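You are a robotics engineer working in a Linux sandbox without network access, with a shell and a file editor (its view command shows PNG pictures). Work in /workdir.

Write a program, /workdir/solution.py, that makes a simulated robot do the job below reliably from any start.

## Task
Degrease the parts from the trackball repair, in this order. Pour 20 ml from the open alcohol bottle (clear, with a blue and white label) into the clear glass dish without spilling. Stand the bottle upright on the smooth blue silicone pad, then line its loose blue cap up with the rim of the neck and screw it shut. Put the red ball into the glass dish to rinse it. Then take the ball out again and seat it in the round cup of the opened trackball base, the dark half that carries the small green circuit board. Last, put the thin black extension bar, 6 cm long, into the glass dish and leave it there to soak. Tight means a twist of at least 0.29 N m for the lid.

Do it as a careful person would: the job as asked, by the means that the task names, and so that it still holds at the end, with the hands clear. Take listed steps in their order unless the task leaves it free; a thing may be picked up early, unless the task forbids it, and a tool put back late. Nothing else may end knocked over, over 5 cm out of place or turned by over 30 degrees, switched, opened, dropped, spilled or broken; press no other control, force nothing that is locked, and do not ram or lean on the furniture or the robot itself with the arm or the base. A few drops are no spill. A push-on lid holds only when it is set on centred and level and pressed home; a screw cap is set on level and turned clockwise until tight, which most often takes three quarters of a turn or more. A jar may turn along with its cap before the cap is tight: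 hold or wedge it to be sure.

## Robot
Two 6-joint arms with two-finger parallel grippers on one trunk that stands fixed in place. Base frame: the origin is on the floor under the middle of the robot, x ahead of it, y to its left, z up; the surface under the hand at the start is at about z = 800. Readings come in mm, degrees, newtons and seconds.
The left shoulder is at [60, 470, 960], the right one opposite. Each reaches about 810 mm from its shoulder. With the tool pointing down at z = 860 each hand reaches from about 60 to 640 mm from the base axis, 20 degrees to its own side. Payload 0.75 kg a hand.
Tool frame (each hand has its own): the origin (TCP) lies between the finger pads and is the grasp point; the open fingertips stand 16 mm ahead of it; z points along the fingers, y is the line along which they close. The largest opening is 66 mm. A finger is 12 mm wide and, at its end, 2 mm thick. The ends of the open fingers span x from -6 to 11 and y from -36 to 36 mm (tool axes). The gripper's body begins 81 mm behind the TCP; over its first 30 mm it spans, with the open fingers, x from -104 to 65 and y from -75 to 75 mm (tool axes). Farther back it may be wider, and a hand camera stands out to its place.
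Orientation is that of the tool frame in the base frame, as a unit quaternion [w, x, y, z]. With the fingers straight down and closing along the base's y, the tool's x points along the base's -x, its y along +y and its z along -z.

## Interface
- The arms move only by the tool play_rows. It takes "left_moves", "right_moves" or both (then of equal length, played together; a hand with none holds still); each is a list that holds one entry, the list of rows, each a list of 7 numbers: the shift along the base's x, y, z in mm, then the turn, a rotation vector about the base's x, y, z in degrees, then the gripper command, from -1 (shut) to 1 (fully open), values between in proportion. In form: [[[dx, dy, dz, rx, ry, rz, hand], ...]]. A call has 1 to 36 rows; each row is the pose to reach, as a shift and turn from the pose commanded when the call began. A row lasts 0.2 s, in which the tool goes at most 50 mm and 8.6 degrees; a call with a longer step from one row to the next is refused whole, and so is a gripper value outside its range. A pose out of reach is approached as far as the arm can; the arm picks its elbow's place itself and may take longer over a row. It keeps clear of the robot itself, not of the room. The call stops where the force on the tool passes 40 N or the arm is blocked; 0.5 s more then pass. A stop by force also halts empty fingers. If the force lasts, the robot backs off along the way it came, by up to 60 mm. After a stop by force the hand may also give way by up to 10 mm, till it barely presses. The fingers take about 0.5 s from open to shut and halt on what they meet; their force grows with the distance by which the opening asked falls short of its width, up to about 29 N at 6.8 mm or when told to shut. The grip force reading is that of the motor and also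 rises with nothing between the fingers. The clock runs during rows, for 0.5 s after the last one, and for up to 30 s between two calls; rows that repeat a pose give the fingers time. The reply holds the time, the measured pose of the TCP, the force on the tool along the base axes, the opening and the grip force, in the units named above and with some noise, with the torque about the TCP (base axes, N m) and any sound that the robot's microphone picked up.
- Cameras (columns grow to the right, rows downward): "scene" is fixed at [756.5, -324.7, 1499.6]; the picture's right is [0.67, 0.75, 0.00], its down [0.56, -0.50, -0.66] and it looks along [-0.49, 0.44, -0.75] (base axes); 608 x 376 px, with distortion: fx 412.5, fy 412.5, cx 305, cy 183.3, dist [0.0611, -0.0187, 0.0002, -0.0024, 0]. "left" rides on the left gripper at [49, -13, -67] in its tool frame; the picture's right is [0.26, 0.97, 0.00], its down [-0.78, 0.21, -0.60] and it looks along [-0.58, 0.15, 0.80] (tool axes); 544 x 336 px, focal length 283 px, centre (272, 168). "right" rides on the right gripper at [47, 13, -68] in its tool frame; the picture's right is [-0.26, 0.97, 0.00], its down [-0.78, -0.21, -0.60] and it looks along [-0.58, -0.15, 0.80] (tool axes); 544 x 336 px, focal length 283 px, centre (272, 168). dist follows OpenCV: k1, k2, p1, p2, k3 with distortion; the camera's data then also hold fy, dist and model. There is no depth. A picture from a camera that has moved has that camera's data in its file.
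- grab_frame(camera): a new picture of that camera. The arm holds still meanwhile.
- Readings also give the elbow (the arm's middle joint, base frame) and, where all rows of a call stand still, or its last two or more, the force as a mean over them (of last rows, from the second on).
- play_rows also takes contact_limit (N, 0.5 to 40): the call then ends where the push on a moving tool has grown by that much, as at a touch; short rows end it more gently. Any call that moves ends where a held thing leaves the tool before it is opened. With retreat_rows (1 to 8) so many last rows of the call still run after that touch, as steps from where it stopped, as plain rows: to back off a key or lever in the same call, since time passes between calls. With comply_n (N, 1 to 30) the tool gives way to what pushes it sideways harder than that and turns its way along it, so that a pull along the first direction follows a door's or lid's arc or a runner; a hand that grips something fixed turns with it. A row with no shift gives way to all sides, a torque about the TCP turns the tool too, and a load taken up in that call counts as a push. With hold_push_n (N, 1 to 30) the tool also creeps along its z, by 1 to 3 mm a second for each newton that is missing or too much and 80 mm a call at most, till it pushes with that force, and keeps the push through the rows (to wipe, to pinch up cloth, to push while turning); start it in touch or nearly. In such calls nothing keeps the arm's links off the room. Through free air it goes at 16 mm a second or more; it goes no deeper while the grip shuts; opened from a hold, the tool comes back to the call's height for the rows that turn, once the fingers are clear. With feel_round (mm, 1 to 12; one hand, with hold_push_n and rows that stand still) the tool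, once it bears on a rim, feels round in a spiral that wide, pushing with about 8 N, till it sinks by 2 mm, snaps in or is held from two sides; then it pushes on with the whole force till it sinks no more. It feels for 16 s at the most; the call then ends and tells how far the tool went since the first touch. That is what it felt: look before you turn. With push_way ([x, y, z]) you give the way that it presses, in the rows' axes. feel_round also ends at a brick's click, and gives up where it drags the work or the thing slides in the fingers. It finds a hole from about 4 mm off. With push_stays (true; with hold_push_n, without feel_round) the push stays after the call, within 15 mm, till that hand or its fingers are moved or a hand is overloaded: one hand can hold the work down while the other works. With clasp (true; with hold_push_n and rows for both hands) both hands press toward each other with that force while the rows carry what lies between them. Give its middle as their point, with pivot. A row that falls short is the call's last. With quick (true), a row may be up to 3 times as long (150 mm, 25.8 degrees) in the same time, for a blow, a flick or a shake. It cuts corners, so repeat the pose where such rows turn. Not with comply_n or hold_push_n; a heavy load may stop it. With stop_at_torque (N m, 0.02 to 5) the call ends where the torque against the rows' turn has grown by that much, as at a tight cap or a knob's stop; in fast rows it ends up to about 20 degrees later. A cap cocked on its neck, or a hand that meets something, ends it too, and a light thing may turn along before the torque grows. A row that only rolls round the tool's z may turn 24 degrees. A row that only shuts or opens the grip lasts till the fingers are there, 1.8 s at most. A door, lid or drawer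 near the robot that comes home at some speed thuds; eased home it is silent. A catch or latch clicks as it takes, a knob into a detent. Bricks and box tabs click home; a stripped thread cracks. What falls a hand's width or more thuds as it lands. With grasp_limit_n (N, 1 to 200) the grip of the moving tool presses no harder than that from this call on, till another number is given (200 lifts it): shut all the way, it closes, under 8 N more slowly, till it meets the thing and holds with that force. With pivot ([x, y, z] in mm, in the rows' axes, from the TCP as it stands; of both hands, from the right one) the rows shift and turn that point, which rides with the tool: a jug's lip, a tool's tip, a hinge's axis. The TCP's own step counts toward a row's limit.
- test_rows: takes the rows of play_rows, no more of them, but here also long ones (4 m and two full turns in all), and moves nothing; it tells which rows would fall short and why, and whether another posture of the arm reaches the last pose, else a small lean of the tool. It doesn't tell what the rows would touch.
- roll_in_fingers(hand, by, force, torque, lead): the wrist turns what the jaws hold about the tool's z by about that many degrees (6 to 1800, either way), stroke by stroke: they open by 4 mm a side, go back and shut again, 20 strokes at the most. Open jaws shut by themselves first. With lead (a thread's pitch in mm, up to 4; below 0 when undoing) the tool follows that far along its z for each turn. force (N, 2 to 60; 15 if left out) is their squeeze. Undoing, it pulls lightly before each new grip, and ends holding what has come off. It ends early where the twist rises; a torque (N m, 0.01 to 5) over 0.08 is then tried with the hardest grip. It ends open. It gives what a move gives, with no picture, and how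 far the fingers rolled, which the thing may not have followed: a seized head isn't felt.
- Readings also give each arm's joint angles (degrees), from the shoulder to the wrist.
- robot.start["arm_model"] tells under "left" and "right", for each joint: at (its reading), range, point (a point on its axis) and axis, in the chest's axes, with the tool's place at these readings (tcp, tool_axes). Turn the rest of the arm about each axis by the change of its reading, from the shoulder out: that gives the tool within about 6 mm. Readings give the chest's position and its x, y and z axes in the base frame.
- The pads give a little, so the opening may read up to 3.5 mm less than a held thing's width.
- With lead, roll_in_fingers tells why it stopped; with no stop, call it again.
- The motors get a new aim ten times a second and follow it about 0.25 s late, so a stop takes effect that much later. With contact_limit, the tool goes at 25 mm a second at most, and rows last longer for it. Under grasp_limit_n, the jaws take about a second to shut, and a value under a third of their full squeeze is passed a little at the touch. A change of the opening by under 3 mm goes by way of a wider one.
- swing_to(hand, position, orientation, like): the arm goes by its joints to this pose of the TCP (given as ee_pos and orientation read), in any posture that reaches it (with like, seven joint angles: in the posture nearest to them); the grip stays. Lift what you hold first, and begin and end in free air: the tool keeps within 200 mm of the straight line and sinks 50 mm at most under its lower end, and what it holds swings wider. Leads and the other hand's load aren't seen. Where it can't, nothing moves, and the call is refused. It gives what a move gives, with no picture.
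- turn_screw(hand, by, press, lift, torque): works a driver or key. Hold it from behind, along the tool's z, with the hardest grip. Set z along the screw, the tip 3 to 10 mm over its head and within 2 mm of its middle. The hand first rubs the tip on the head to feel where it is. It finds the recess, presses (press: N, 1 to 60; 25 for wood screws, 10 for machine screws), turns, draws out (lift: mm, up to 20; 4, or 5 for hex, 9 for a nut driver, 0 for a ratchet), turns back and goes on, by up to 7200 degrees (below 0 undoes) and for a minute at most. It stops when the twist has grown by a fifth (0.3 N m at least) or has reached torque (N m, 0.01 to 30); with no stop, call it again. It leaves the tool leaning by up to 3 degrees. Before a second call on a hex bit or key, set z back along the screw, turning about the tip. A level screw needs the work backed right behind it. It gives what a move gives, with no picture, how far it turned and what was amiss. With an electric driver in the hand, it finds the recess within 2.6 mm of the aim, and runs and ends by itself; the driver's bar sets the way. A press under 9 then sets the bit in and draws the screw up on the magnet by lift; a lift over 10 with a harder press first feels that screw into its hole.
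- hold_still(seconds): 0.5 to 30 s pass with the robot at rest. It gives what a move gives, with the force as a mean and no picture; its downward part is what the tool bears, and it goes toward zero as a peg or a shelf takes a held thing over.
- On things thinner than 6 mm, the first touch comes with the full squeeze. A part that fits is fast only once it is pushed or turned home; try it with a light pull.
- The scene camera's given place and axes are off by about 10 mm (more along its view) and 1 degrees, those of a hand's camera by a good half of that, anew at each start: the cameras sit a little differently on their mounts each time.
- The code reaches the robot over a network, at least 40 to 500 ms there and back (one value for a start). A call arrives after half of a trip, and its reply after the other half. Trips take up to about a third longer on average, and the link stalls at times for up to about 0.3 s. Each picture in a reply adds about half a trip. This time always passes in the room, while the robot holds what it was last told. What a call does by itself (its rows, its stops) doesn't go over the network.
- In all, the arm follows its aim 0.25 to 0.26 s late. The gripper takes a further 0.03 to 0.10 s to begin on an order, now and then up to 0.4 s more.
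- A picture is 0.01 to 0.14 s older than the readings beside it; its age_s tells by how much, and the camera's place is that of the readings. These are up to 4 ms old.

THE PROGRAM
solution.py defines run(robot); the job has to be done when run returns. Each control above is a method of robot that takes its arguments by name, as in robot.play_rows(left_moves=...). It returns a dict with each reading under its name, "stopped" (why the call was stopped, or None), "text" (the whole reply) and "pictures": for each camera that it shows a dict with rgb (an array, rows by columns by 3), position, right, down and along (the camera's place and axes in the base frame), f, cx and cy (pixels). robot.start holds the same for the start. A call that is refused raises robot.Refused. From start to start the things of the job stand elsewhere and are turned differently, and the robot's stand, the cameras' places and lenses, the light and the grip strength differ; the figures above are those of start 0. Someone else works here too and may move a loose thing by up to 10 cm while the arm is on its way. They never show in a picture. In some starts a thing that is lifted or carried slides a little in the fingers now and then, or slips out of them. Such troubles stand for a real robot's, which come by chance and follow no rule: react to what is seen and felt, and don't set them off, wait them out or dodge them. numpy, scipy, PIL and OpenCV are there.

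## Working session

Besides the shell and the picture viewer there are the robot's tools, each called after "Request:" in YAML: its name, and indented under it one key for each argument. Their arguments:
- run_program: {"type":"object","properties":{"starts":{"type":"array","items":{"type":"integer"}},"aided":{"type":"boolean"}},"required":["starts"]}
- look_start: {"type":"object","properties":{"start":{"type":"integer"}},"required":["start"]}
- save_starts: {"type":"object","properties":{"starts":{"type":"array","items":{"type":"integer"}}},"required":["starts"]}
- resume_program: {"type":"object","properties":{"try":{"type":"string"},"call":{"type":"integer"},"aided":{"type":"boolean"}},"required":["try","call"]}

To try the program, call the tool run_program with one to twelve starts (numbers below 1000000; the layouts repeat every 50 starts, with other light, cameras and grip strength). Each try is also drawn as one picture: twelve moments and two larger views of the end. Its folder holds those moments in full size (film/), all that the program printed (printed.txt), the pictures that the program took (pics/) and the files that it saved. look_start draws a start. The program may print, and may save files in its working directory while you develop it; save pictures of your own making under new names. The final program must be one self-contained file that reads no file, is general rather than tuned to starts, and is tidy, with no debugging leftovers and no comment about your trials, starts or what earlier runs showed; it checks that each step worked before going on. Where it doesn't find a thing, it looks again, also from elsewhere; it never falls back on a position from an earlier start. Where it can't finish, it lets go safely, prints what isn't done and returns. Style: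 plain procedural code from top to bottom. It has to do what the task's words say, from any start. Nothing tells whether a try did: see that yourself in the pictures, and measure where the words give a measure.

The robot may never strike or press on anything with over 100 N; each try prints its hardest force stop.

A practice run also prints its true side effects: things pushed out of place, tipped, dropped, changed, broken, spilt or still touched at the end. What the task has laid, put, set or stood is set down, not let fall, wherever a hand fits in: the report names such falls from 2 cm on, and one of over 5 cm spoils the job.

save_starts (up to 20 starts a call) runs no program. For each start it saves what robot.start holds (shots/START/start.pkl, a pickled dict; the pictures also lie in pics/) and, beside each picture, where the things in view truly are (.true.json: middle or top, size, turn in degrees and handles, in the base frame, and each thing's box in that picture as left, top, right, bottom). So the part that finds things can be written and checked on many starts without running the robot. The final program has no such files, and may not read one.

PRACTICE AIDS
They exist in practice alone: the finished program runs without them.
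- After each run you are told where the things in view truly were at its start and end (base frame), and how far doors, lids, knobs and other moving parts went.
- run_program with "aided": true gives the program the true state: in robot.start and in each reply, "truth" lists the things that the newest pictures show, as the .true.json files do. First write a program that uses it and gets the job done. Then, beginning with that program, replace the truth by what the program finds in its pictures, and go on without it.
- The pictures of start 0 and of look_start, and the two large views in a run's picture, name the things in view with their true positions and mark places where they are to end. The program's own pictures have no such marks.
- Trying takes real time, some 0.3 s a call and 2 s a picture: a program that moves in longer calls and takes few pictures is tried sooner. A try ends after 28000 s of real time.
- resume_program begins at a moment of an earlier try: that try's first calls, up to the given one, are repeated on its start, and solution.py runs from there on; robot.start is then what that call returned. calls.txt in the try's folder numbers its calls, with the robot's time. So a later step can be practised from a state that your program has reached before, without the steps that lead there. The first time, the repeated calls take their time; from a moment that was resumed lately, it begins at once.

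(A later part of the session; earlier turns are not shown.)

```bash
cd /workdir && wc -l src/*.py dev/hooks.py && cat src/p1_motion.py src/p2_camera.py
```

```text
  298 src/p1_motion.py
  201 src/p2_camera.py
  171 src/p3_things.py
  244 src/p4_hands.py
  200 src/p5_pour.py
  125 src/p6_cap.py
  150 src/p7_parts.py
   87 dev/hooks.py
 1476 total
"""Degrease the trackball parts: pour, cap the bottle, rinse and seat the ball, soak the bar.

Lengths are in mm and angles in degrees. A pose is a pair (position, axes), the axes being the
columns of a rotation matrix in the base frame.
"""
import cv2
import numpy as np
from scipy.ndimage import gaussian_filter1d
from scipy.optimize import least_squares
from scipy.spatial import ConvexHull
from scipy.spatial.transform import Rotation

# ---------------------------------------------------------------- the arms

SIDES = ("left", "right")
OTHER = {"left": "right", "right": "left"}
SHOULDER = {"left": np.array([60.0, 470, 960]), "right": np.array([60.0, -470, 960])}
JOINT_SIGN = {"left": np.array([-1.0, 1, 1, -1, 1, -1]), "right": np.ones(6)}
JOINT_RANGE = np.array([[-170, -95, 25, -160, 18, -168], [170, 67, 168, 160, 120, 168]])
UPPER_ARM, FOREARM, HAND = np.array([59.55, 0, 300]), 300.0, 199.7
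# How far a joint's aim must lead to move it down (first row) or up (second row) its range.
FRICTION_LAG = np.array([[-0.2, -2.1, -0.7, -0.4, -0.5, -0.3], [0.2, 0.2, 0.5, 0.4, 0.3, 0.3]])
LAG_RANGE = np.array([0.3, 1.6, 0.8, 0.6, 0.6, 0.4])
OPENING = 66.0
TRAVEL_HEIGHT = 975.0
UP = np.array([0.0, 0, 1])

state = {}


class Trouble(Exception):
    """A step did not work."""


def turn(vector):
    return Rotation.from_rotvec(np.asarray(vector, float), degrees=True).as_matrix()


def turn_between(a, b):
    return Rotation.from_matrix(b @ a.T).as_rotvec(degrees=True)


def about_y(angle):
    c, s = np.cos(np.radians(angle)), np.sin(np.radians(angle))
    return np.array([[c, 0, s], [0, 1, 0], [-s, 0, c]])


def about_z(angle):
    c, s = np.cos(np.radians(angle)), np.sin(np.radians(angle))
    return np.array([[c, -s, 0], [s, c, 0], [0, 0, 1]])


def length(v):
    return np.linalg.norm(v, axis=-1)


def unit(v):
    return v / np.linalg.norm(v, axis=-1, keepdims=True)


def at_height(point, z):
    return np.array([point[0], point[1], z], float)


def heading_of(direction):
    return np.degrees(np.arctan2(direction[1], direction[0]))


def bearing(side, point):
    return heading_of(point - SHOULDER[side])


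def facing(yaw, lean=0.0, roll=0.0):
    """Tool axes: fingers leaning from straight down toward the heading yaw, camera beneath."""
    return about_z(yaw) @ about_y(180 - lean) @ about_z(roll)


def linkage(side, q):
    """The tool's pose at joint angles q, and its shift and turn for one degree of each joint."""
    waist = about_z(q[0])
    forearm = waist @ about_y(q[1] + q[2]) @ about_z(q[3])
    axes = forearm @ about_y(q[4]) @ about_z(q[5])
    elbow = SHOULDER[side] + waist @ about_y(q[1]) @ UPPER_ARM
    wrist = elbow + FOREARM * forearm[:, 2]
    place = wrist + HAND * axes[:, 2]
    hinges = np.array([UP, waist[:, 1], waist[:, 1], forearm[:, 2], forearm[:, 1], axes[:, 2]])
    levers = place - np.array([SHOULDER[side], SHOULDER[side], elbow, wrist, wrist, wrist])
    return place, axes, np.hstack([np.radians(np.cross(hinges, levers)), hinges]).T


def joints_for(side, place, axes):
    """Joint angles for a pose, always with the wrist bent the same way; None if out of reach."""
    wrist = place - HAND * axes[:, 2] - SHOULDER[side]
    span, upper = length(wrist), length(UPPER_ARM)
    if not 130 < span < upper + FOREARM - 7:
        return None
    slope = np.arctan2(length(wrist[:2]), wrist[2])
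    shoulder = slope - np.arccos((upper**2 + span**2 - FOREARM**2) / (2 * upper * span))
    shoulder -= np.arctan2(UPPER_ARM[0], UPPER_ARM[2])
    forearm = slope + np.arccos((FOREARM**2 + span**2 - upper**2) / (2 * FOREARM * span))
    waist = np.arctan2(wrist[1], wrist[0])
    w = (about_z(np.degrees(waist)) @ about_y(np.degrees(forearm))).T @ axes
    return np.degrees([waist, shoulder, forearm - shoulder, np.arctan2(w[1, 2], w[0, 2]),
                       np.arccos(np.clip(w[2, 2], -1, 1)), np.arctan2(w[2, 1], -w[2, 0])])


def joints_near(side, place, axes, q):
    """Joint angles for a pose that lies close to the posture q."""
    weight = np.array([1, 1, 1, 3.5, 3.5, 3.5])
    for _ in range(5):
        p, r, slopes = linkage(side, q)
        slopes = slopes * weight[:, None]
        miss = np.r_[place - p, turn_between(r, axes)] * weight
        q = q + np.linalg.solve(slopes.T @ slopes + 0.01 * np.eye(6), slopes.T @ miss)
    return q


def joint_room(side, place, axes):
    """Degrees to spare at the tightest joint; below zero, the pose is out of reach."""
    q = joints_for(side, place - state["fit"][side][6:9], axes)
    return -90.0 if q is None else (np.minimum(q - JOINT_RANGE[0], JOINT_RANGE[1] - q) * [1, 2, 1, 2, 2, 3]).min()


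def read_pose(side):
    w, x, y, z = state["reading"][side + "_orientation"]
    return np.array(state["reading"][side + "_ee_pos"], float), Rotation.from_quat([x, y, z, w]).as_matrix()


def read_joints(side):
    q = np.delete(np.array(state["reading"][side + "_joint angles"], float), 2) * JOINT_SIGN[side]
    return joints_near(side, *read_pose(side), q)


def tool_pose(side):
    """Where the tool really is: the readings corrected by the arm's calibration."""
    fit = state["fit"][side]
    place, axes, _ = linkage(side, read_joints(side) + fit[:6])
    return place + fit[6:9], axes


def gap(side):
    return state["reading"][side + "_finger_gap"]


def order(name, **arguments):
    reply = getattr(state["robot"], name)(**arguments)
    if "time_s" in reply:
        state["reading"] = reply
    return reply


def fell_short(reply):
    return any("out of reach" in key for key in reply)


def play(side, aims, **options):
    """Send the motors through a list of aims (poses as they are read). False if cut short."""
    for first in range(0, len(aims), 36):
        place, axes = state["aim"][side]
        grip = 2 * state["opening"][side] / OPENING - 1
        rows = [[*map(float, p - place), *map(float, turn_between(axes, r)), float(grip)]
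                for p, r in aims[first:first + 36]]
        reply = order("play_rows", **{side + "_moves": [rows]}, **options)
        if reply["stopped"] or fell_short(reply):
            state["aim"].update({hand: read_pose(hand) for hand in (SIDES if reply["stopped"] else [side])})
            return False
        state["aim"][side] = aims[first:first + 36][-1]
    return True


def learn_friction(side, start, way, run_up):
    """Update the friction lags from joints that were moved one way, freely, until they stopped."""
    q = read_joints(side)
    lag = joints_near(side, *state["aim"][side], q) - q
    for joint in np.flatnonzero(run_up > 0.3):
        row = int(way[joint] > 0)
        change = lag[joint] - state["lag"][side][row, joint]
        if way[joint] * change > 0 or way[joint] * (q - start)[joint] > 0.2 or run_up[joint] > 3:
            state["lag"][side][row, joint] += 0.6 * change
    state["lag"][side] = np.clip(state["lag"][side], FRICTION_LAG - LAG_RANGE, FRICTION_LAG + LAG_RANGE)


def follow(side, path, speed=35.0, spin=7.0, rest=1, free=True, **options):
    """Move through postures (joint angles as read), leading each joint by its friction lag."""
    q = start = read_joints(side)
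    last = state["aim"][side]
    low, high = state["lag"][side]
    lag = np.clip(joints_near(side, *last, q) - q, low, high)
    way, run_up, aims = np.zeros(6), np.zeros(6), []
    for posture in path:
        step = posture - q
        run_up = np.where(np.sign(step) == way, run_up, 0) + abs(step)
        way, q = np.sign(step), posture
        lag += (np.where(step > 0, high, low) - lag) * np.minimum(abs(step) / 0.15, 1)
        aim = linkage(side, q + lag)[:2]
        shift, twist = aim[0] - last[0], turn_between(last[1], aim[1])
        parts = int(max(length(shift) / min(48, speed + 20), length(twist) / min(8.4, spin + 3))) + 1
        aims += [(last[0] + shift * k / parts, turn(twist * k / parts) @ last[1]) for k in range(1, parts + 1)]
        last = aim
    done = play(side, aims + [last] * rest, **options)
    if done and free:
        learn_friction(side, start, way, run_up)
    return done


def postures_along(side, q, poses, speed=35.0, spin=7.0):
    """Postures (as read) that lead the real tool from posture q along straight lines through poses."""
    fit = state["fit"][side]
    q = q + fit[:6]
    place, axes, _ = linkage(side, q)
    path = []
    for goal, goal_axes in poses:
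        shift, twist = goal - fit[6:9] - place, turn_between(axes, goal_axes)
        parts = int(max(length(shift) / speed, length(twist) / spin)) + 1
        for k in range(1, parts + 1):
            q = joints_near(side, place + shift * k / parts, turn(twist * k / parts) @ axes, q)
            path.append(q - fit[:6])
        place, axes = place + shift, goal_axes
    return path


def glide(side, poses, speed=35.0, spin=7.0, **options):
    """Move the real tool along straight lines through poses; speed and spin are per row."""
    return follow(side, postures_along(side, read_joints(side), poses, speed, spin), speed, spin, **options)


def move(side, poses, speed=20.0, spin=5.0, **options):
    if not glide(side, poses, speed, spin, **options):
        raise Trouble("the %s arm was stopped" % side)


def settle(side, place, axes, within=1.5, tries=4):
    """Nudge the tool until it really is at a pose close by."""
    for _ in range(tries):
        p, r = tool_pose(side)
        if length(place - p) < within and length(turn_between(r, axes)) < 0.5 * within:
            break
        move(side, [(place, axes)], speed=15)


def aloft(side, place, axes, height):
    """The place at a height over a pose, drawn in toward the shoulder as far as need be."""
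    place = at_height(place, max(place[2], height))
    inward = unit(at_height(SHOULDER[side] - place, 0))
    for pull in range(0, 300, 5):
        q = joints_for(side, place + pull * inward - state["fit"][side][6:9], axes)
        if q is not None and q[2] > JOINT_RANGE[0, 2] + 10:
            return place + pull * inward
    raise Trouble("a place is out of the %s arm's reach" % side)


def route(side, place, axes, height=TRAVEL_HEIGHT, speed=35.0):
    """Postures that go up to a height, across by the joints, and down to a pose."""
    fit = state["fit"][side]
    here, here_axes = tool_pose(side)
    above, over = aloft(side, here, here_axes, height), aloft(side, place, axes, height)
    path = postures_along(side, read_joints(side), [(above, here_axes)], speed)
    start, end = path[-1] + fit[:6], joints_for(side, over - fit[6:9], axes)
    parts = int(max(length(over - above), 5 * abs(end - start).max()) / speed) + 1
    for share in np.linspace(0, 1, parts + 1)[1:]:
        q = start + share * (end - start)
        p, r, _ = linkage(side, q)
        level = above[2] + share * (over[2] - above[2]) - fit[8]
        path.append(joints_near(side, at_height(p, np.clip(p[2], level - 5, level + 15)), r, q) - fit[:6])
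    return path + postures_along(side, path[-1], [(place, axes)], min(speed, 25))


def travel(side, place, axes, height=TRAVEL_HEIGHT, speed=35.0):
    if not follow(side, route(side, place, axes, height, speed), speed):
        raise Trouble("the %s arm was stopped on its way" % side)


def restate_aim(side):
    """Name the arm's aim outright, since rows only tell how it changes."""
    place, axes = state["aim"][side]
    order("swing_to", hand=side, position=place.tolist(), like=list(state["reading"][side + "_joint angles"]),
          orientation=np.roll(Rotation.from_matrix(axes).as_quat(), 1).tolist())


def park(side):
    place = np.array([250, 0.8 * SHOULDER[side][1], 1060])
    if length(tool_pose(side)[0] - place) > 25:
        travel(side, place, facing(-0.05 * SHOULDER[side][1]))
        restate_aim(side)


def set_opening(side, opening, rows=2, **options):
    state["opening"][side] = float(np.clip(opening, 0, OPENING))
    play(side, [state["aim"][side]] * rows, **options)


def begin(robot):
    state.clear()
    state.update(robot=robot, reading=robot.start, opening={side: OPENING for side in SIDES},
                 fit={camera: np.zeros(15) for camera in SIDES + ("scene",)}, mount={},
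                 lag={side: FRICTION_LAG.copy() for side in SIDES}, things={}, held={})
    state["aim"] = {side: read_pose(side) for side in SIDES}



# ---------------------------------------------------------------- the cameras

TABLE = 800.0
MAT = TABLE + 3
BENCH = (np.array([190.0, -420]), np.array([760.0, 420]))
# A calibration holds 6 joint offsets, a shift of the arm's foot, and the camera's shift and turn.
FIT_SPREAD = np.array([0.8, 0.4, 0.5, 2.5, 2, 2] + [2.5] * 3 + [6.0] * 3 + [0.4] * 3)
SCENE_SPREAD = np.array([1.0] * 9 + [12.0] * 3 + [1.0] * 3)


def box(xs, ys, zs):
    return np.array([[x, y, z] for x in xs for y in ys for z in zs], float)


def camera_pose(view, fit):
    place, axes = view["given"]
    if view["camera"] == "scene":
        return place + fit[9:12], turn(fit[12:]) @ axes
    mount, mount_axes = state["mount"][view["camera"]]
    place, axes, _ = linkage(view["camera"], view["joints"][view["camera"]] + fit[:6])
    return place + fit[6:9] + axes @ (mount + fit[9:12]), axes @ turn(fit[12:]) @ mount_axes


def project(view, points):
    """The pixels at which points appear; those behind the camera land far outside the picture."""
    local = (points - view["place"]) @ view["axes"]
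    depth = np.maximum(local[..., 2], 1e-3)
    x, y = local[..., 0] / depth, local[..., 1] / depth
    if view["distortion"] is not None:
        k1, k2, p1, p2, k3 = view["distortion"]
        r2 = np.minimum(x * x + y * y, 1.5)
        gain = 1 + r2 * (k1 + r2 * (k2 + r2 * k3))
        x, y = x * gain + 2 * p1 * x * y + p2 * (r2 + 2 * x * x), y * gain + 2 * p2 * x * y + p1 * (r2 + 2 * y * y)
    return np.clip(np.stack([x, y], -1) * view["focal"] + view["centre"], -2e4, 2e4)


def sample(image, pixels):
    flat = pixels.reshape(len(pixels), -1, 2).astype(np.float32)
    return cv2.remap(image, flat, None, cv2.INTER_LINEAR).reshape(pixels.shape[:-1] + image.shape[2:])


def hand_parts(opening):
    """Convex point clouds in tool axes that cover the two fingers, the body with the camera, and its rear block."""
    tip, root = box((-7, 7), (0, 4), [17]), box((-33, 33), (0, 38), [-62])
    finger = np.linspace(tip, root, 12).reshape(-1, 3) + [0, opening / 2, 0]
    return [finger, finger * [1, -1, 1], box((-35, 65), (-60, 60), (-62, -210)), box((-112, 0), (-25, 25), (-85, -140))]


def robot_parts(view):
    """Point clouds whose hulls cover the fingers, hands and arms that a view may show."""
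    parts = []
    for side in SIDES:
        fit = state["fit"][side]
        q = view["joints"][side] + fit[:6]
        place, axes, _ = linkage(side, q)
        shapes = hand_parts(view["gaps"][side])
        if side == view["camera"]:
            shapes = shapes[:2]
        else:
            elbow = SHOULDER[side] + about_z(q[0]) @ about_y(q[1]) @ UPPER_ARM
            for end in (SHOULDER[side], place - HAND * axes[:, 2]):
                parts.append((np.linspace(elbow, end, 6)[:, None] + box(*[(-32, 32)] * 3)).reshape(-1, 3))
        parts += [place + fit[6:9] + shape @ axes.T for shape in shapes]
    return parts


def place_view(view, margin=5):
    """Give a view its calibrated pose and a mask of the pixels that the robot leaves free."""
    view["place"], view["axes"] = camera_pose(view, state["fit"][view["camera"]])
    free = np.ones(view["rgb"].shape[:2], np.float32)
    for part in robot_parts(view):
        ahead = part[(part - view["place"]) @ view["axes"][:, 2] > 5]
        if len(ahead) > 2:
            cv2.fillConvexPoly(free, cv2.convexHull(project(view, ahead).astype(np.int32)), 0)
    view["free"] = cv2.erode(free, np.ones((margin, margin)), borderValue=0)
    return view


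def make_view(camera, picture):
    place = np.array(picture["position"], float)
    axes = Rotation.from_matrix(np.array([picture["right"], picture["down"], picture["along"]], float).T).as_matrix()
    joints = {side: read_joints(side) for side in SIDES}
    if camera in SIDES:
        tool, tool_axes = read_pose(camera)
        mount, mount_axes = state["mount"].setdefault(camera, (tool_axes.T @ (place - tool), tool_axes.T @ axes))
        tool_axes = axes @ mount_axes.T
        joints[camera] = joints_near(camera, place - tool_axes @ mount, tool_axes, joints[camera])
    return place_view({
        "camera": camera, "rgb": np.array(picture["rgb"], np.float32), "given": (place, axes), "joints": joints,
        "gaps": {side: gap(side) for side in SIDES}, "distortion": picture.get("dist"),
        "focal": np.array([picture["f"], picture.get("fy", picture["f"])]),
        "centre": np.array([picture["cx"], picture["cy"]]) - 0.5})


def look(camera):
    return make_view(camera, order("grab_frame", camera=camera)["pictures"][camera])


def plane(area, z, step):
    """A grid of points over a level area (low corner, high corner); rows run along x."""
    x, y = np.meshgrid(np.arange(area[0][0], area[1][0], step), np.arange(area[0][1], area[1][1], step), indexing="ij")
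    return np.stack([x, y, np.full(x.shape, z)], -1)


def blur(image, sigma):
    return cv2.GaussianBlur(image.astype(np.float32), (0, 0), sigma)


def bench_grain(view, points, step):
    """The grain of the bench as seen from above, and masks of the bare table and of the green mat."""
    pixels = project(view, points)
    rgb = sample(blur(view["rgb"], 0.5 * step), pixels)
    soft = blur(rgb, 1.5)
    shown = (sample(view["free"], pixels) > 0.99) & (unit(view["place"] - points)[..., 2] > 0.4)
    grey = np.ptp(soft, axis=2) < 0.25 * (soft.max(2) + 15)
    green = (soft.argmax(2) == 1) & ~grey
    masks = [cv2.erode(np.float32(shown & kind), np.ones((5, 5))) for kind in (grey, green)]
    flat, shade = sum(masks), np.log(rgb.mean(2) + 10)

    def smooth(image, sigma):
        return blur(image * flat, sigma) / (blur(flat, sigma) + 1e-4)

    grain = smooth(shade, 1.1) - smooth(shade, 7)
    return np.tanh(flat * grain / np.sqrt(smooth(grain**2, 8) + 5e-4) / 2), masks


def peak(scores):
    """The highest score, and its row and column to a fraction of a cell; None if it is no clear peak."""
    i, j = np.unravel_index(scores.argmax(), scores.shape)
    c = scores[i - 1:i + 2, j - 1:j + 2]
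    if c.shape != (3, 3):
        return None
    mixed = (c[2, 2] + c[0, 0] - c[2, 0] - c[0, 2]) / 4
    curve = np.array([[c[2, 1] + c[0, 1] - 2 * c[1, 1], mixed], [mixed, c[1, 2] + c[1, 0] - 2 * c[1, 1]]])
    if np.linalg.eigvalsh(curve)[1] > -0.012:
        return None
    return c[1, 1], np.array([i, j]) - np.linalg.solve(curve, [(c[2, 1] - c[0, 1]) / 2, (c[1, 2] - c[1, 0]) / 2])


def match_grain(views, step, reach, half=13):
    """Spots of the bench that two views share: rows of (view, view, height, ray in one, ray in the other).

    The mat's grid repeats every 10 mm, so it counts only in a search narrower than that.
    """
    points = plane((BENCH[0] - reach * step, BENCH[1]), TABLE + 1, step)
    wide = half + reach
    lattice = np.zeros(points.shape[:2], bool)
    lattice[wide:-wide:half + 3, wide:-wide:half + 3] = True
    grains, heights = [], []
    for view in views:
        grain, masks = bench_grain(view, points, step)
        table, mat = (lattice & (cv2.blur(mask, (2 * half + 1, 2 * half + 1)) > 0.93) for mask in masks)
        grains.append(grain)
        heights.append(np.float32(table * TABLE + mat * MAT * (reach * step <= 5)))
    matches = []
    for a in range(len(views)):
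        for b in range(a):
            shared = np.argwhere((heights[a] > 0) & (heights[a] == heights[b]))
            for i, j in shared[::len(shared) // 60 + 1]:
                best = peak(cv2.matchTemplate(grains[b][i - wide:i + wide + 1, j - wide:j + wide + 1],
                                              grains[a][i - half:i + half + 1, j - half:j + half + 1],
                                              cv2.TM_CCOEFF_NORMED))
                if best and best[0] > 0.65:
                    twin = points[i, j] + np.r_[(best[1] - reach) * step, 0]
                    matches.append(np.r_[a, b, heights[a][i, j], (points[i, j] - views[a]["place"]) @ views[a]["axes"],
                                         (twin - views[b]["place"]) @ views[b]["axes"]])
    return np.array(matches).reshape(-1, 9)


def calibrate(views):
    """Fit the arms' and cameras' errors so that all views agree on the table's grain.

    Returns, for each hand, how many of its views are borne out by others.
    """
    cameras = SIDES + ("scene",)
    spread = np.array([FIT_SPREAD, FIT_SPREAD, SCENE_SPREAD])

    def misses(scaled):
        fits = dict(zip(cameras, scaled.reshape(3, -1) * spread))
        places, axes = map(np.array, zip(*(camera_pose(view, fits[view["camera"]]) for view in views)))
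        spots = []
        for k in (0, 1):
            rays = np.einsum("nij,nj->ni", axes[pairs[:, k]], matches[:, 3 + 3 * k:6 + 3 * k])
            origins = places[pairs[:, k]]
            spots.append(origins[:, :2] + rays[:, :2] * (matches[:, 2:3] - origins[:, 2:]) / rays[:, 2:])
        return spots[0] - spots[1]

    scaled = (np.array([state["fit"][camera] for camera in cameras]) / spread).ravel()
    for step, reach, margin, tolerances in ((2.0, 36, 41, (30, 10, 4, 2)), (1.5, 10, 15, (4, 2, 1)), (1.0, 5, 9, (1, 0.7))):
        matches = match_grain([place_view(view, margin if view["camera"] in SIDES else 9) for view in views], step, reach)
        pairs = matches[:, :2].astype(int)
        for tolerance in tolerances:
            weight = 0.5 / np.hypot(tolerance, length(misses(scaled)))[:, None]
            scaled = least_squares(lambda x: np.r_[(misses(x) * weight).ravel(), x], scaled, max_nfev=5).x
        state["fit"] = dict(zip(cameras, scaled.reshape(3, -1) * spread))
    agreed = np.bincount(pairs[length(misses(scaled)) < 1.5].ravel(), minlength=len(views))
    for view in views:
        place_view(view)
    return {side: sum(n > 20 for n, view in zip(agreed, views) if view["camera"] == side) for side in SIDES}
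```

```bash
cd /workdir && cat src/p3_things.py
```

```text
# ---------------------------------------------------------------- the things

# A colour is the least of some mixes of log red, green and blue, and counts between two bounds.
BLUE, RED = ([[0, -1, 1], [-1, 1, 0]], 0.04, 1), ([[1, -1.5, 0.5]], 0.12, 0.5)
NOT_GREEN, LIGHT, DARK = ([[1, -1, 0]], -0.36, -0.12), ([[0.3] * 3], 0, 9), ([[-0.3] * 3], -9, 0)
BOTTLE_HEIGHT, BOTTLE_RADIUS, NECK_RADIUS = 108.0, 22.2, 11.1
BAND = (56.3, 65.7)
DISH_HEIGHT, DISH_RADIUS = 21.3, 41.5
CAP_HEIGHT, CAP_RADIUS = 16.0, 14.0
BALL_RADIUS, BAR_RADIUS = 17.0, 3.7
CUP_FLOOR = 4.0


def circle(radius, z, angles=np.arange(0, 360, 10.0)):
    angles = np.radians(angles)
    return np.stack([radius * np.cos(angles), radius * np.sin(angles), np.full(len(angles), z)], -1)


def spaced(corners, count, spans=None):
    """Evenly spaced points along a chain of corners."""
    run = np.r_[0, np.cumsum(length(np.diff(corners, axis=0)) if spans is None else spans)]
    stops = (np.arange(count) + 0.5) / count * run[-1]
    return np.stack([np.interp(stops, run, part) for part in np.transpose(corners)], -1)


def outline(points, eye, count=48):
    """The outline of a convex solid as seen from eye, running anticlockwise."""
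    ahead = unit(points.mean(0) - eye)
    right = unit(np.cross(ahead, [0.01, 0.02, 1]))
    seen = (points - eye) @ np.array([right, np.cross(right, ahead), ahead]).T
    hull = cv2.convexHull((1000 * seen[:, :2] / seen[:, 2:]).astype(np.float32), returnPoints=False)[:, 0]
    loop = points[np.r_[hull, hull[0]]]
    return spaced(loop, count, length(np.cross(np.diff(loop, axis=0), ahead)))


def flanks(curve, inset, outset):
    """Points inside and outside a level curve that runs anticlockwise."""
    inward = np.cross(UP, unit(np.gradient(curve, axis=0)))
    return curve + inset * inward, curve - outset * inward


# Each thing's origin is under its middle; that of the trackball base is under its cup.
BALL = np.vstack([circle(BALL_RADIUS * np.sin(a), BALL_RADIUS * (1 - np.cos(a))) for a in np.linspace(0, np.pi, 19)])
CAP = np.vstack([circle(CAP_RADIUS, 0), circle(CAP_RADIUS, CAP_HEIGHT)])
COLLAR = np.vstack([circle(14, 91), circle(14, 92.6)])
PAD = box((-60, 60), (-75, 75), (0, 3))
BAR = np.vstack([circle(r, k * z) for r, z in ((BAR_RADIUS, 24), (2.8, 30)) for k in (-1, 1)]) @ about_y(90) + BAR_RADIUS * UP
BASE = spaced(np.c_[[38, 30, 21, 18, 10.5, -8.5, -18.5, -23.5, -24, -22, -17.5, -5, -1.5, 0, -2, -2, 0, 5, 10, 23, 33, 46, 60],
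                    [44, 49, 51.5, 50, 36, 21.5, 11, 0.5, -6.5, -13, -20.5, -30.5, -35.5, -44, -55, -68, -74, -79, -82,
                     -83, -80, -70, -54], np.full(23, 5)], 60)
MIDDLE = {"bottle": 58.0, "dish": 10.0, "pad": 3.0, "cap": CAP_HEIGHT / 2, "ball": BALL_RADIUS, "base": 5.0, "bar": BAR_RADIUS}
# Pairs of points with more of a colour at the first than at the second, and the turns to try.
PATTERNS = {
    "bottle": ([(BLUE, circle(22, 61), circle(22, 46)), (BLUE, circle(22, 61), circle(22, 73)),
                (BLUE, circle(13, 92), circle(19, 92))], [0]),
    "dish": ([(LIGHT, circle(DISH_RADIUS, DISH_HEIGHT), circle(r, DISH_HEIGHT)) for r in (36.5, 46.5)], [0]),
    "pad": ([(BLUE, *flanks(outline(PAD, 1000 * UP), 6, 6))], range(0, 180, 6)),
    "cap": ([(BLUE, circle(9, 14), circle(24, 10))], [0]),
    "ball": ([(RED, circle(11, 20), circle(28, 20))], [0]),
    "base": ([(NOT_GREEN, *flanks(BASE, 4, 4)), (LIGHT, circle(42, 11, np.arange(-10, 70, 5)), circle(14, 14)[:32:2])],
             range(0, 360, 6)),
    "bar": ([(NOT_GREEN, *flanks(outline(BAR, 1000 * UP), 3, 5))], range(0, 180, 6))}


def tube_sides(eye, radius, heights):
    flank = np.degrees(np.arccos(min(radius / length(eye[:2]), 0.9)))
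    return [(foot + heights[:, None] * UP, None) for foot in circle(radius, 0, heading_of(eye) + np.array([-flank, flank]))]


def edges_of(name, eye):
    """The curves that a thing shows to an eye, each with the colour on its left (None: any edge)."""
    if name == "bottle":
        arc = heading_of(eye) + np.linspace(-62, 62, 14)
        return [(outline(COLLAR, eye, 30), BLUE), (circle(NECK_RADIUS, BOTTLE_HEIGHT)[::2], None),
                (circle(BOTTLE_RADIUS, BAND[0], arc), BLUE), (circle(BOTTLE_RADIUS, BAND[1], arc[::-1]), BLUE),
                *tube_sides(eye, BOTTLE_RADIUS, np.linspace(17, 65, 22)),
                *tube_sides(eye, NECK_RADIUS, np.linspace(96, 107, 8))]
    if name == "dish":
        return [(circle(DISH_RADIUS + 1.6, DISH_HEIGHT), LIGHT), (circle(DISH_RADIUS - 1.6, DISH_HEIGHT), DARK)]
    if name == "base":
        return [(BASE, NOT_GREEN)]
    solid, colour = {"pad": (PAD, BLUE), "cap": (CAP, BLUE), "ball": (BALL, RED), "bar": (BAR, NOT_GREEN)}[name]
    return [(outline(solid, eye, 64), colour)]


def tint(rgb, colour):
    mixes, low, high = colour
    return np.float32(np.clip((np.log(rgb + 10) @ np.transpose(mixes)).min(-1), low, high))


def contrasts(view, pairs, yaws, area, step):
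    """For each turn and each place in an area, how well pairs of points match and what share of them shows."""
    colour, *ends = pairs
    rim = 110 // step
    grain = 0.4 * step * view["focal"][0] / (view["place"][2] - TABLE + 60)
    image = tint(blur(view["rgb"], grain), colour)
    layers, totals = [], []
    for points in ends:
        pixels = project(view, plane((area[0] - rim * step, area[1] + rim * step), TABLE + 1 + points[:, 2].mean(), step))
        layers.append(np.where(sample(view["free"], pixels) > 0.99, sample(image, pixels), np.nan))
    for yaw in yaws:
        inner, outer = (np.array([layer[i:i - 2 * rim, j:j - 2 * rim]
                                  for i, j, _ in np.int32(points @ about_z(-yaw) / step + rim + 0.5)])
                        for layer, points in zip(layers, ends))
        steps = np.tanh((inner - outer) / 0.1)
        totals.append([np.nansum(steps, 0), np.isfinite(steps).sum(0)])
    return np.float32(totals).swapaxes(0, 1) / len(ends[0])


def search(views, name, area, step=2):
    """The three poses in an area at which the views best match a thing's pattern, with their scores."""
    pattern, yaws = PATTERNS[name]
    matched, shown = sum(contrasts(view, pairs, yaws, area, step) for view in views for pairs in pattern) / len(pattern)
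    scores = matched / np.maximum(shown, np.sqrt(len(views)))
    best = []
    for _ in range(3):
        k, i, j = np.unravel_index(scores.argmax(), scores.shape)
        best.append((scores[k, i, j], (at_height(area[0] + [i * step, j * step], TABLE + 1), about_z(yaws[k]))))
        scores[:, max(i - 12, 0):i + 13, max(j - 12, 0):j + 13] = -1
    return best


def find_edge(view, points, colour, reach):
    """Search across a curve for a step with more of a colour on its left (None: any step).

    Returns the pixel normals, where the step lies along them, how clear it is (0 to 1), and what shows.
    """
    pixels = project(view, points)
    normals = unit(np.gradient(pixels, axis=0) + 1e-9)[:, ::-1] * [-1, 1]
    reach = np.clip(reach * view["focal"][0] / length(points.mean(0) - view["place"]), 1.5, 40)
    steps = np.arange(-reach - 3, reach + 3.1, 0.5)
    lines = pixels[:, None] + steps[:, None] * normals[:, None]
    rgb = sample(view["rgb"], lines)
    change = 3.5 * length(gaussian_filter1d(rgb, 1.8, axis=1, order=1))
    if colour is not None:
        change *= np.clip(-70 * gaussian_filter1d(tint(rgb, colour), 3, axis=1, order=1), 0, 1)
    free = sample(view["free"], lines) > 0.99
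    best = np.argmax(np.where(free & (abs(steps) <= reach), change * (1 - 0.5 * (steps / reach)**2), -1)[:, 1:-1], 1) + 1
    rows = np.arange(len(points))
    before, top, after = (change[rows, best + k] for k in (-1, 0, 1))
    offsets = steps[best] + np.clip(0.25 * (after - before) / np.maximum(2 * top - before - after, 1e-6), -0.3, 0.3)
    clear = np.clip((top / (rgb.mean((1, 2)) + 30) - 0.04) / 0.08, 0, 1) * (top >= np.maximum(before, after))
    return normals, (pixels * normals).sum(1) + offsets, clear * free[rows, best], free[:, len(steps) // 2]


def fit_pose(views, name, pose, spread, frame=np.eye(3), reaches=(6, 3, 1.5, 1.5)):
    """Move a thing's pose, within a spread of shift and turn in a frame, until its edges lie on those seen.

    Returns the pose, the share of the visible edges that were found, and how many views' worth were visible.
    """
    def moved(x):
        axes = turn(frame @ (x[3:] * spread[3:])) @ pose[1]
        return pose[0] + frame @ (x[:3] * spread[:3]) + MIDDLE[name] * (pose[1] - axes)[:, 2], axes

    def misses(x):
        place, axes = moved(x)
        return np.concatenate([(project(view, place + points @ axes.T) * normals).sum(1) - target
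                               for view, points, normals, target, _, _ in found])

    x = np.zeros(6)
    for reach in reaches:
        place, axes = moved(x)
        found = [(view, points, *find_edge(view, place + points @ axes.T, colour, reach))
                 for view in views for points, colour in edges_of(name, (view["place"] - place) @ axes)]
        clear, shown = (np.concatenate([entry[k] for entry in found]) for k in (4, 5))
        for tolerance in (reach, reach / 2):
            weight = clear / np.hypot(tolerance, misses(x))
            x = least_squares(lambda y: np.r_[misses(y) * weight, y], x, max_nfev=4).x
    return moved(x), (clear * shown)[abs(misses(x)) < 1.5].sum() / max(shown.sum(), 1), shown.mean() * len(views)
```

```bash
cd /workdir && cat src/p4_hands.py
```

```text
# ---------------------------------------------------------------- looking and grasping

# Poses (place, yaw, lean, roll) of the right hand, mirrored for the left, that turn every joint over the table.
SURVEY = [((260, -250, 1080), 30, -10, 0), ((280, -130, 985), 15, 25, 0), ((390, -60, 985), -60, 0, 0),
          ((430, -60, 985), 50, 10, 0), ((450, -20, 985), 50, 35, -130), ((430, -170, 1000), 160, 0, 0),
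          ((300, -130, 1040), 90, -10, 0), ((340, -220, 980), 95, 35, 0), ((470, -150, 980), 40, 45, 140)]
LEAST_SCORE = {"bottle": 0.15, "dish": 0.6, "pad": 0.6, "cap": 0.7, "ball": 0.6, "base": 0.8, "bar": 0.8}
LEAST_SUPPORT = 0.35
GRIP_WIDTH = {"bottle": 2 * BOTTLE_RADIUS, "cap": 2 * CAP_RADIUS, "ball": 2 * BALL_RADIUS, "bar": 2 * BAR_RADIUS}
GRIP_OPENING = {"bottle": OPENING, "cap": 46, "ball": 46, "bar": 26}
COMFORT = 24.0
CARRY_HEIGHT = TABLE + 62


def place_of(name):
    return state["things"][name][0]


def grip_point(name, pose=None):
    place, axes = pose or state["things"][name]
    return place + MIDDLE[name] * axes[:, 2]


def apart(a, b):
    return length((a - b)[:2])


def obstacles(but):
    """Points on the known things that stand up from the bench."""
    shapes = {"bottle": np.vstack([circle(BOTTLE_RADIUS if z < 80 else CAP_RADIUS, z) for z in range(15, 116, 20)]),
              "dish": circle(DISH_RADIUS, DISH_HEIGHT), "cap": CAP, "ball": BALL[::7], "base": BASE + 5 * UP}
    return np.vstack([np.zeros((1, 3))] + [place + shapes[name] @ axes.T for name, (place, axes) in state["things"].items()
                                           if name in shapes and name not in but])


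def best_plan(plans, opening=OPENING, but=()):
    """Of plans (side, poses, ...) the first that is comfortably reached and clear of obstacles, else the best."""
    parts = hand_parts(opening)
    faces = [ConvexHull(part).equations for part in parts]
    points = obstacles(but)

    def room(side, place, axes):
        local = (points - place) @ axes
        clear = min((local @ face[:, :3].T + face[:, 3]).max(1).min() for face in faces)
        above = place[2] + (np.vstack(parts[2:]) @ axes[2]).min() - MAT
        return min(joint_room(side, place, axes), 2 * clear, 4 * above)

    best, most = None, 0
    for plan in plans:
        least = COMFORT
        for pose in plan[1]:
            least = min(least, room(plan[0], *pose))
            if least <= most:
                break
        if least > most:
            best, most = plan, least
        if most == COMFORT:
            break
    return best, most


def choose(plans, opening=OPENING, but=()):
    plan, _ = best_plan(plans, opening, but)
    if plan is None:
        raise Trouble("no hand can get there")
    return plan


def aiming(side, target, axes, distance):
    """The tool pose with these axes that puts a target in the middle of the hand's picture."""
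    mount, mount_axes = state["mount"][side]
    return target - axes @ (mount + distance * mount_axes[:, 2]), axes


def vantages(name, place, sides):
    """Plans that look down on a place from travelling height: at a slant for the bottle, else steeply."""
    target = at_height(place, TABLE + MIDDLE[name])
    for side in sides:
        steep = [(0, lean, k * 145 * np.sign(SHOULDER[side][1])) for lean in (30, 45, 60, 72) for k in (-1, 1)]
        slanted = [(swing, lean, 0) for lean in (5, 20) for swing in (0, 50, -50)]
        for swing, lean, roll in slanted if name == "bottle" else steep + slanted:
            axes = facing(bearing(side, target) + swing, lean, roll)
            near, far = (aiming(side, target, axes, distance)[0][2] for distance in (0, 1))
            yield side, [aiming(side, target, axes, (TRAVEL_HEIGHT - near) / (far - near))]


def spot(name, view, near):
    """Look for a thing round a place in one view, and note its pose if it is there."""
    for score, pose in search([view], name, (near[:2] - 140, near[:2] + 140)):
        if score > LEAST_SCORE[name]:
            pose, support, shown = fit_pose([view], name, pose, [8, 8, 6 if name == "ball" else 1.5, 0, 0, 8])
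            if support > LEAST_SUPPORT and shown > 0.75:
                state["things"][name] = pose
                return True
    return False


def guesses(name):
    """Where to look for a thing: where it was last seen, where the scene camera suggests, then all over."""
    if name in state["things"]:
        yield place_of(name)
    for side in SIDES:
        park(side)
    yield from (pose[0] for _, pose in search([look("scene")], name, BENCH, 4 if name in ("pad", "base") else 2))
    yield from (np.array([x, y, TABLE]) for x in (330.0, 560) for y in (-280, -90, 90, 280))


def locate(name, side="right"):
    """Find a thing with a hand's camera, by choice that of the given side."""
    for guess in guesses(name):
        plans = list(vantages(name, guess, (side, OTHER[side])))
        for _ in range(2):
            plan, _ = best_plan(plans)
            if plan:
                hand, (pose,) = plan
                park(OTHER[hand])
                travel(hand, *pose)
                if spot(name, look(hand), guess):
                    return place_of(name)
                plans = [other for other in plans if length(other[1][0][0] - pose[0]) > 90]
    raise Trouble("the %s is nowhere to be seen" % name)


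def survey():
    """Calibrate the arms and cameras on the table's grain, and note roughly where the things are."""
    views = [make_view(camera, picture) for camera, picture in state["robot"].start["pictures"].items()]
    for side in SIDES:
        restate_aim(side)
    for side, mirror in (("left", -1), ("right", 1)):
        park(OTHER[side])
        for place, yaw, lean, roll in SURVEY:
            travel(side, np.array(place, float) * [1, mirror, 1], facing(mirror * yaw, lean, mirror * roll))
            views.append(look(side))
    park("right")
    views.append(look("scene"))
    if min(calibrate(views).values()) < 7:
        raise Trouble("the cameras' pictures do not agree")
    overviews = [view for view in views if view["place"][2] > TABLE + 280]
    for name in PATTERNS:
        state["things"][name] = search(overviews, name, BENCH, 4 if name in ("pad", "base") else 2)[0][1]


def confirm(view, name):
    """Refine a thing's pose from close by, and return how far that moved its grip point."""
    before = grip_point(name)
    pose, support, shown = fit_pose([view], name, state["things"][name], [4, 4, 3 if name == "ball" else 0.7, 0, 0, 3])
    if support < LEAST_SUPPORT or shown < 0.3:
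        raise Trouble("the %s is no longer where it was" % name)
    state["things"][name] = pose
    return grip_point(name) - before


def grips(side, name):
    return abs(gap(side) - (GRIP_WIDTH[name] - 1.5)) < 4


def approach(place, axes):
    """The pose from which the fingers advance on a grasp."""
    return place - 55 * axes[:, 2] + 8 * UP, axes


def grasp(side, name, place, axes):
    """Close the fingers on a thing, having made sure on the way in that it is still there."""
    if OTHER[side] not in state["held"]:
        park(OTHER[side])
    set_opening(side, GRIP_OPENING[name])
    travel(side, *approach(place, axes))
    place = place + confirm(look(side), name)
    close = place - 24 * axes[:, 2]
    move(side, [(close, axes)], 12)
    settle(side, close, axes, 3)
    place = place + confirm(look(side), name)
    move(side, [(place, axes)], 8, free=name != "bar")
    if name != "bar":
        settle(side, place, axes)
    set_opening(side, 0)
    if not grips(side, name):
        raise Trouble("the fingers missed the %s" % name)
    thing, thing_axes = state["things"][name]
    place, axes = tool_pose(side)
    centred = thing - axes[:, 1] * ((grip_point(name) - place) @ axes[:, 1])
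    state["held"][side] = {"name": name, "from": (grip_point(name), axes)}
    note_hold(side, (centred, thing_axes))


def held_pose(side):
    place, axes = tool_pose(side)
    offset, relative = state["held"][side]["pose"]
    return place + axes @ offset, axes @ relative


def note_hold(side, pose):
    place, axes = tool_pose(side)
    state["held"][side]["pose"] = (pose[0] - place) @ axes, axes.T @ pose[1]


def check_hold(side):
    """Make sure that a thing is still in the fingers, and see how it sits there now."""
    name = state["held"][side]["name"]
    if not grips(side, name):
        raise Trouble("the %s slipped out of the fingers" % name)
    pose, support, _ = fit_pose([look(side)], name, held_pose(side), [5, 1.5, 5, 2, 8, 2], tool_pose(side)[1],
                                (9, 6, 3, 1.5, 1.5))
    if support < 0.3:
        raise Trouble("the %s does not sit in the fingers as it should" % name)
    note_hold(side, pose)


def holding_at(side, point, axes):
    """The tool pose with these axes that brings the held thing's grip point to a point."""
    held = state["held"][side]
    return point - axes @ grip_point(held["name"], held["pose"]), axes


def carry(side, point, axes):
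    """Take the held thing to a point, low over the bench if nothing is in the way."""
    pose = holding_at(side, point, axes)
    fit = state["fit"][side]
    low = [(p + fit[6:9], r) for p, r, _ in (linkage(side, q + fit[:6]) for q in route(side, *pose, CARRY_HEIGHT, 20))]
    _, room = best_plan([(side, [(p, r) for p, r in low if p[2] > CARRY_HEIGHT - 10])], gap(side), [state["held"][side]["name"]])
    travel(side, *pose, CARRY_HEIGHT if room > 5 else TRAVEL_HEIGHT, 20)


def set_down(side, point, axes):
    """Lower the held thing from just above a point until it rests there."""
    check_hold(side)
    move(side, [holding_at(side, point + 10 * UP, axes)], 8)
    settle(side, *holding_at(side, point + 7 * UP, axes))
    move(side, [holding_at(side, point - UP, axes)], 4, free=False)


def release(side):
    """Open the fingers on a thing that has been set down."""
    name = state["held"][side]["name"]
    pose = held_pose(side)
    state["things"][name] = grip_point(name, pose) - MIDDLE[name] * UP, about_z(heading_of(pose[1][:, 0]))
    del state["held"][side]
    set_opening(side, GRIP_OPENING[name])


def draw_back(side):
    move(side, [approach(*tool_pose(side))], 12)
```

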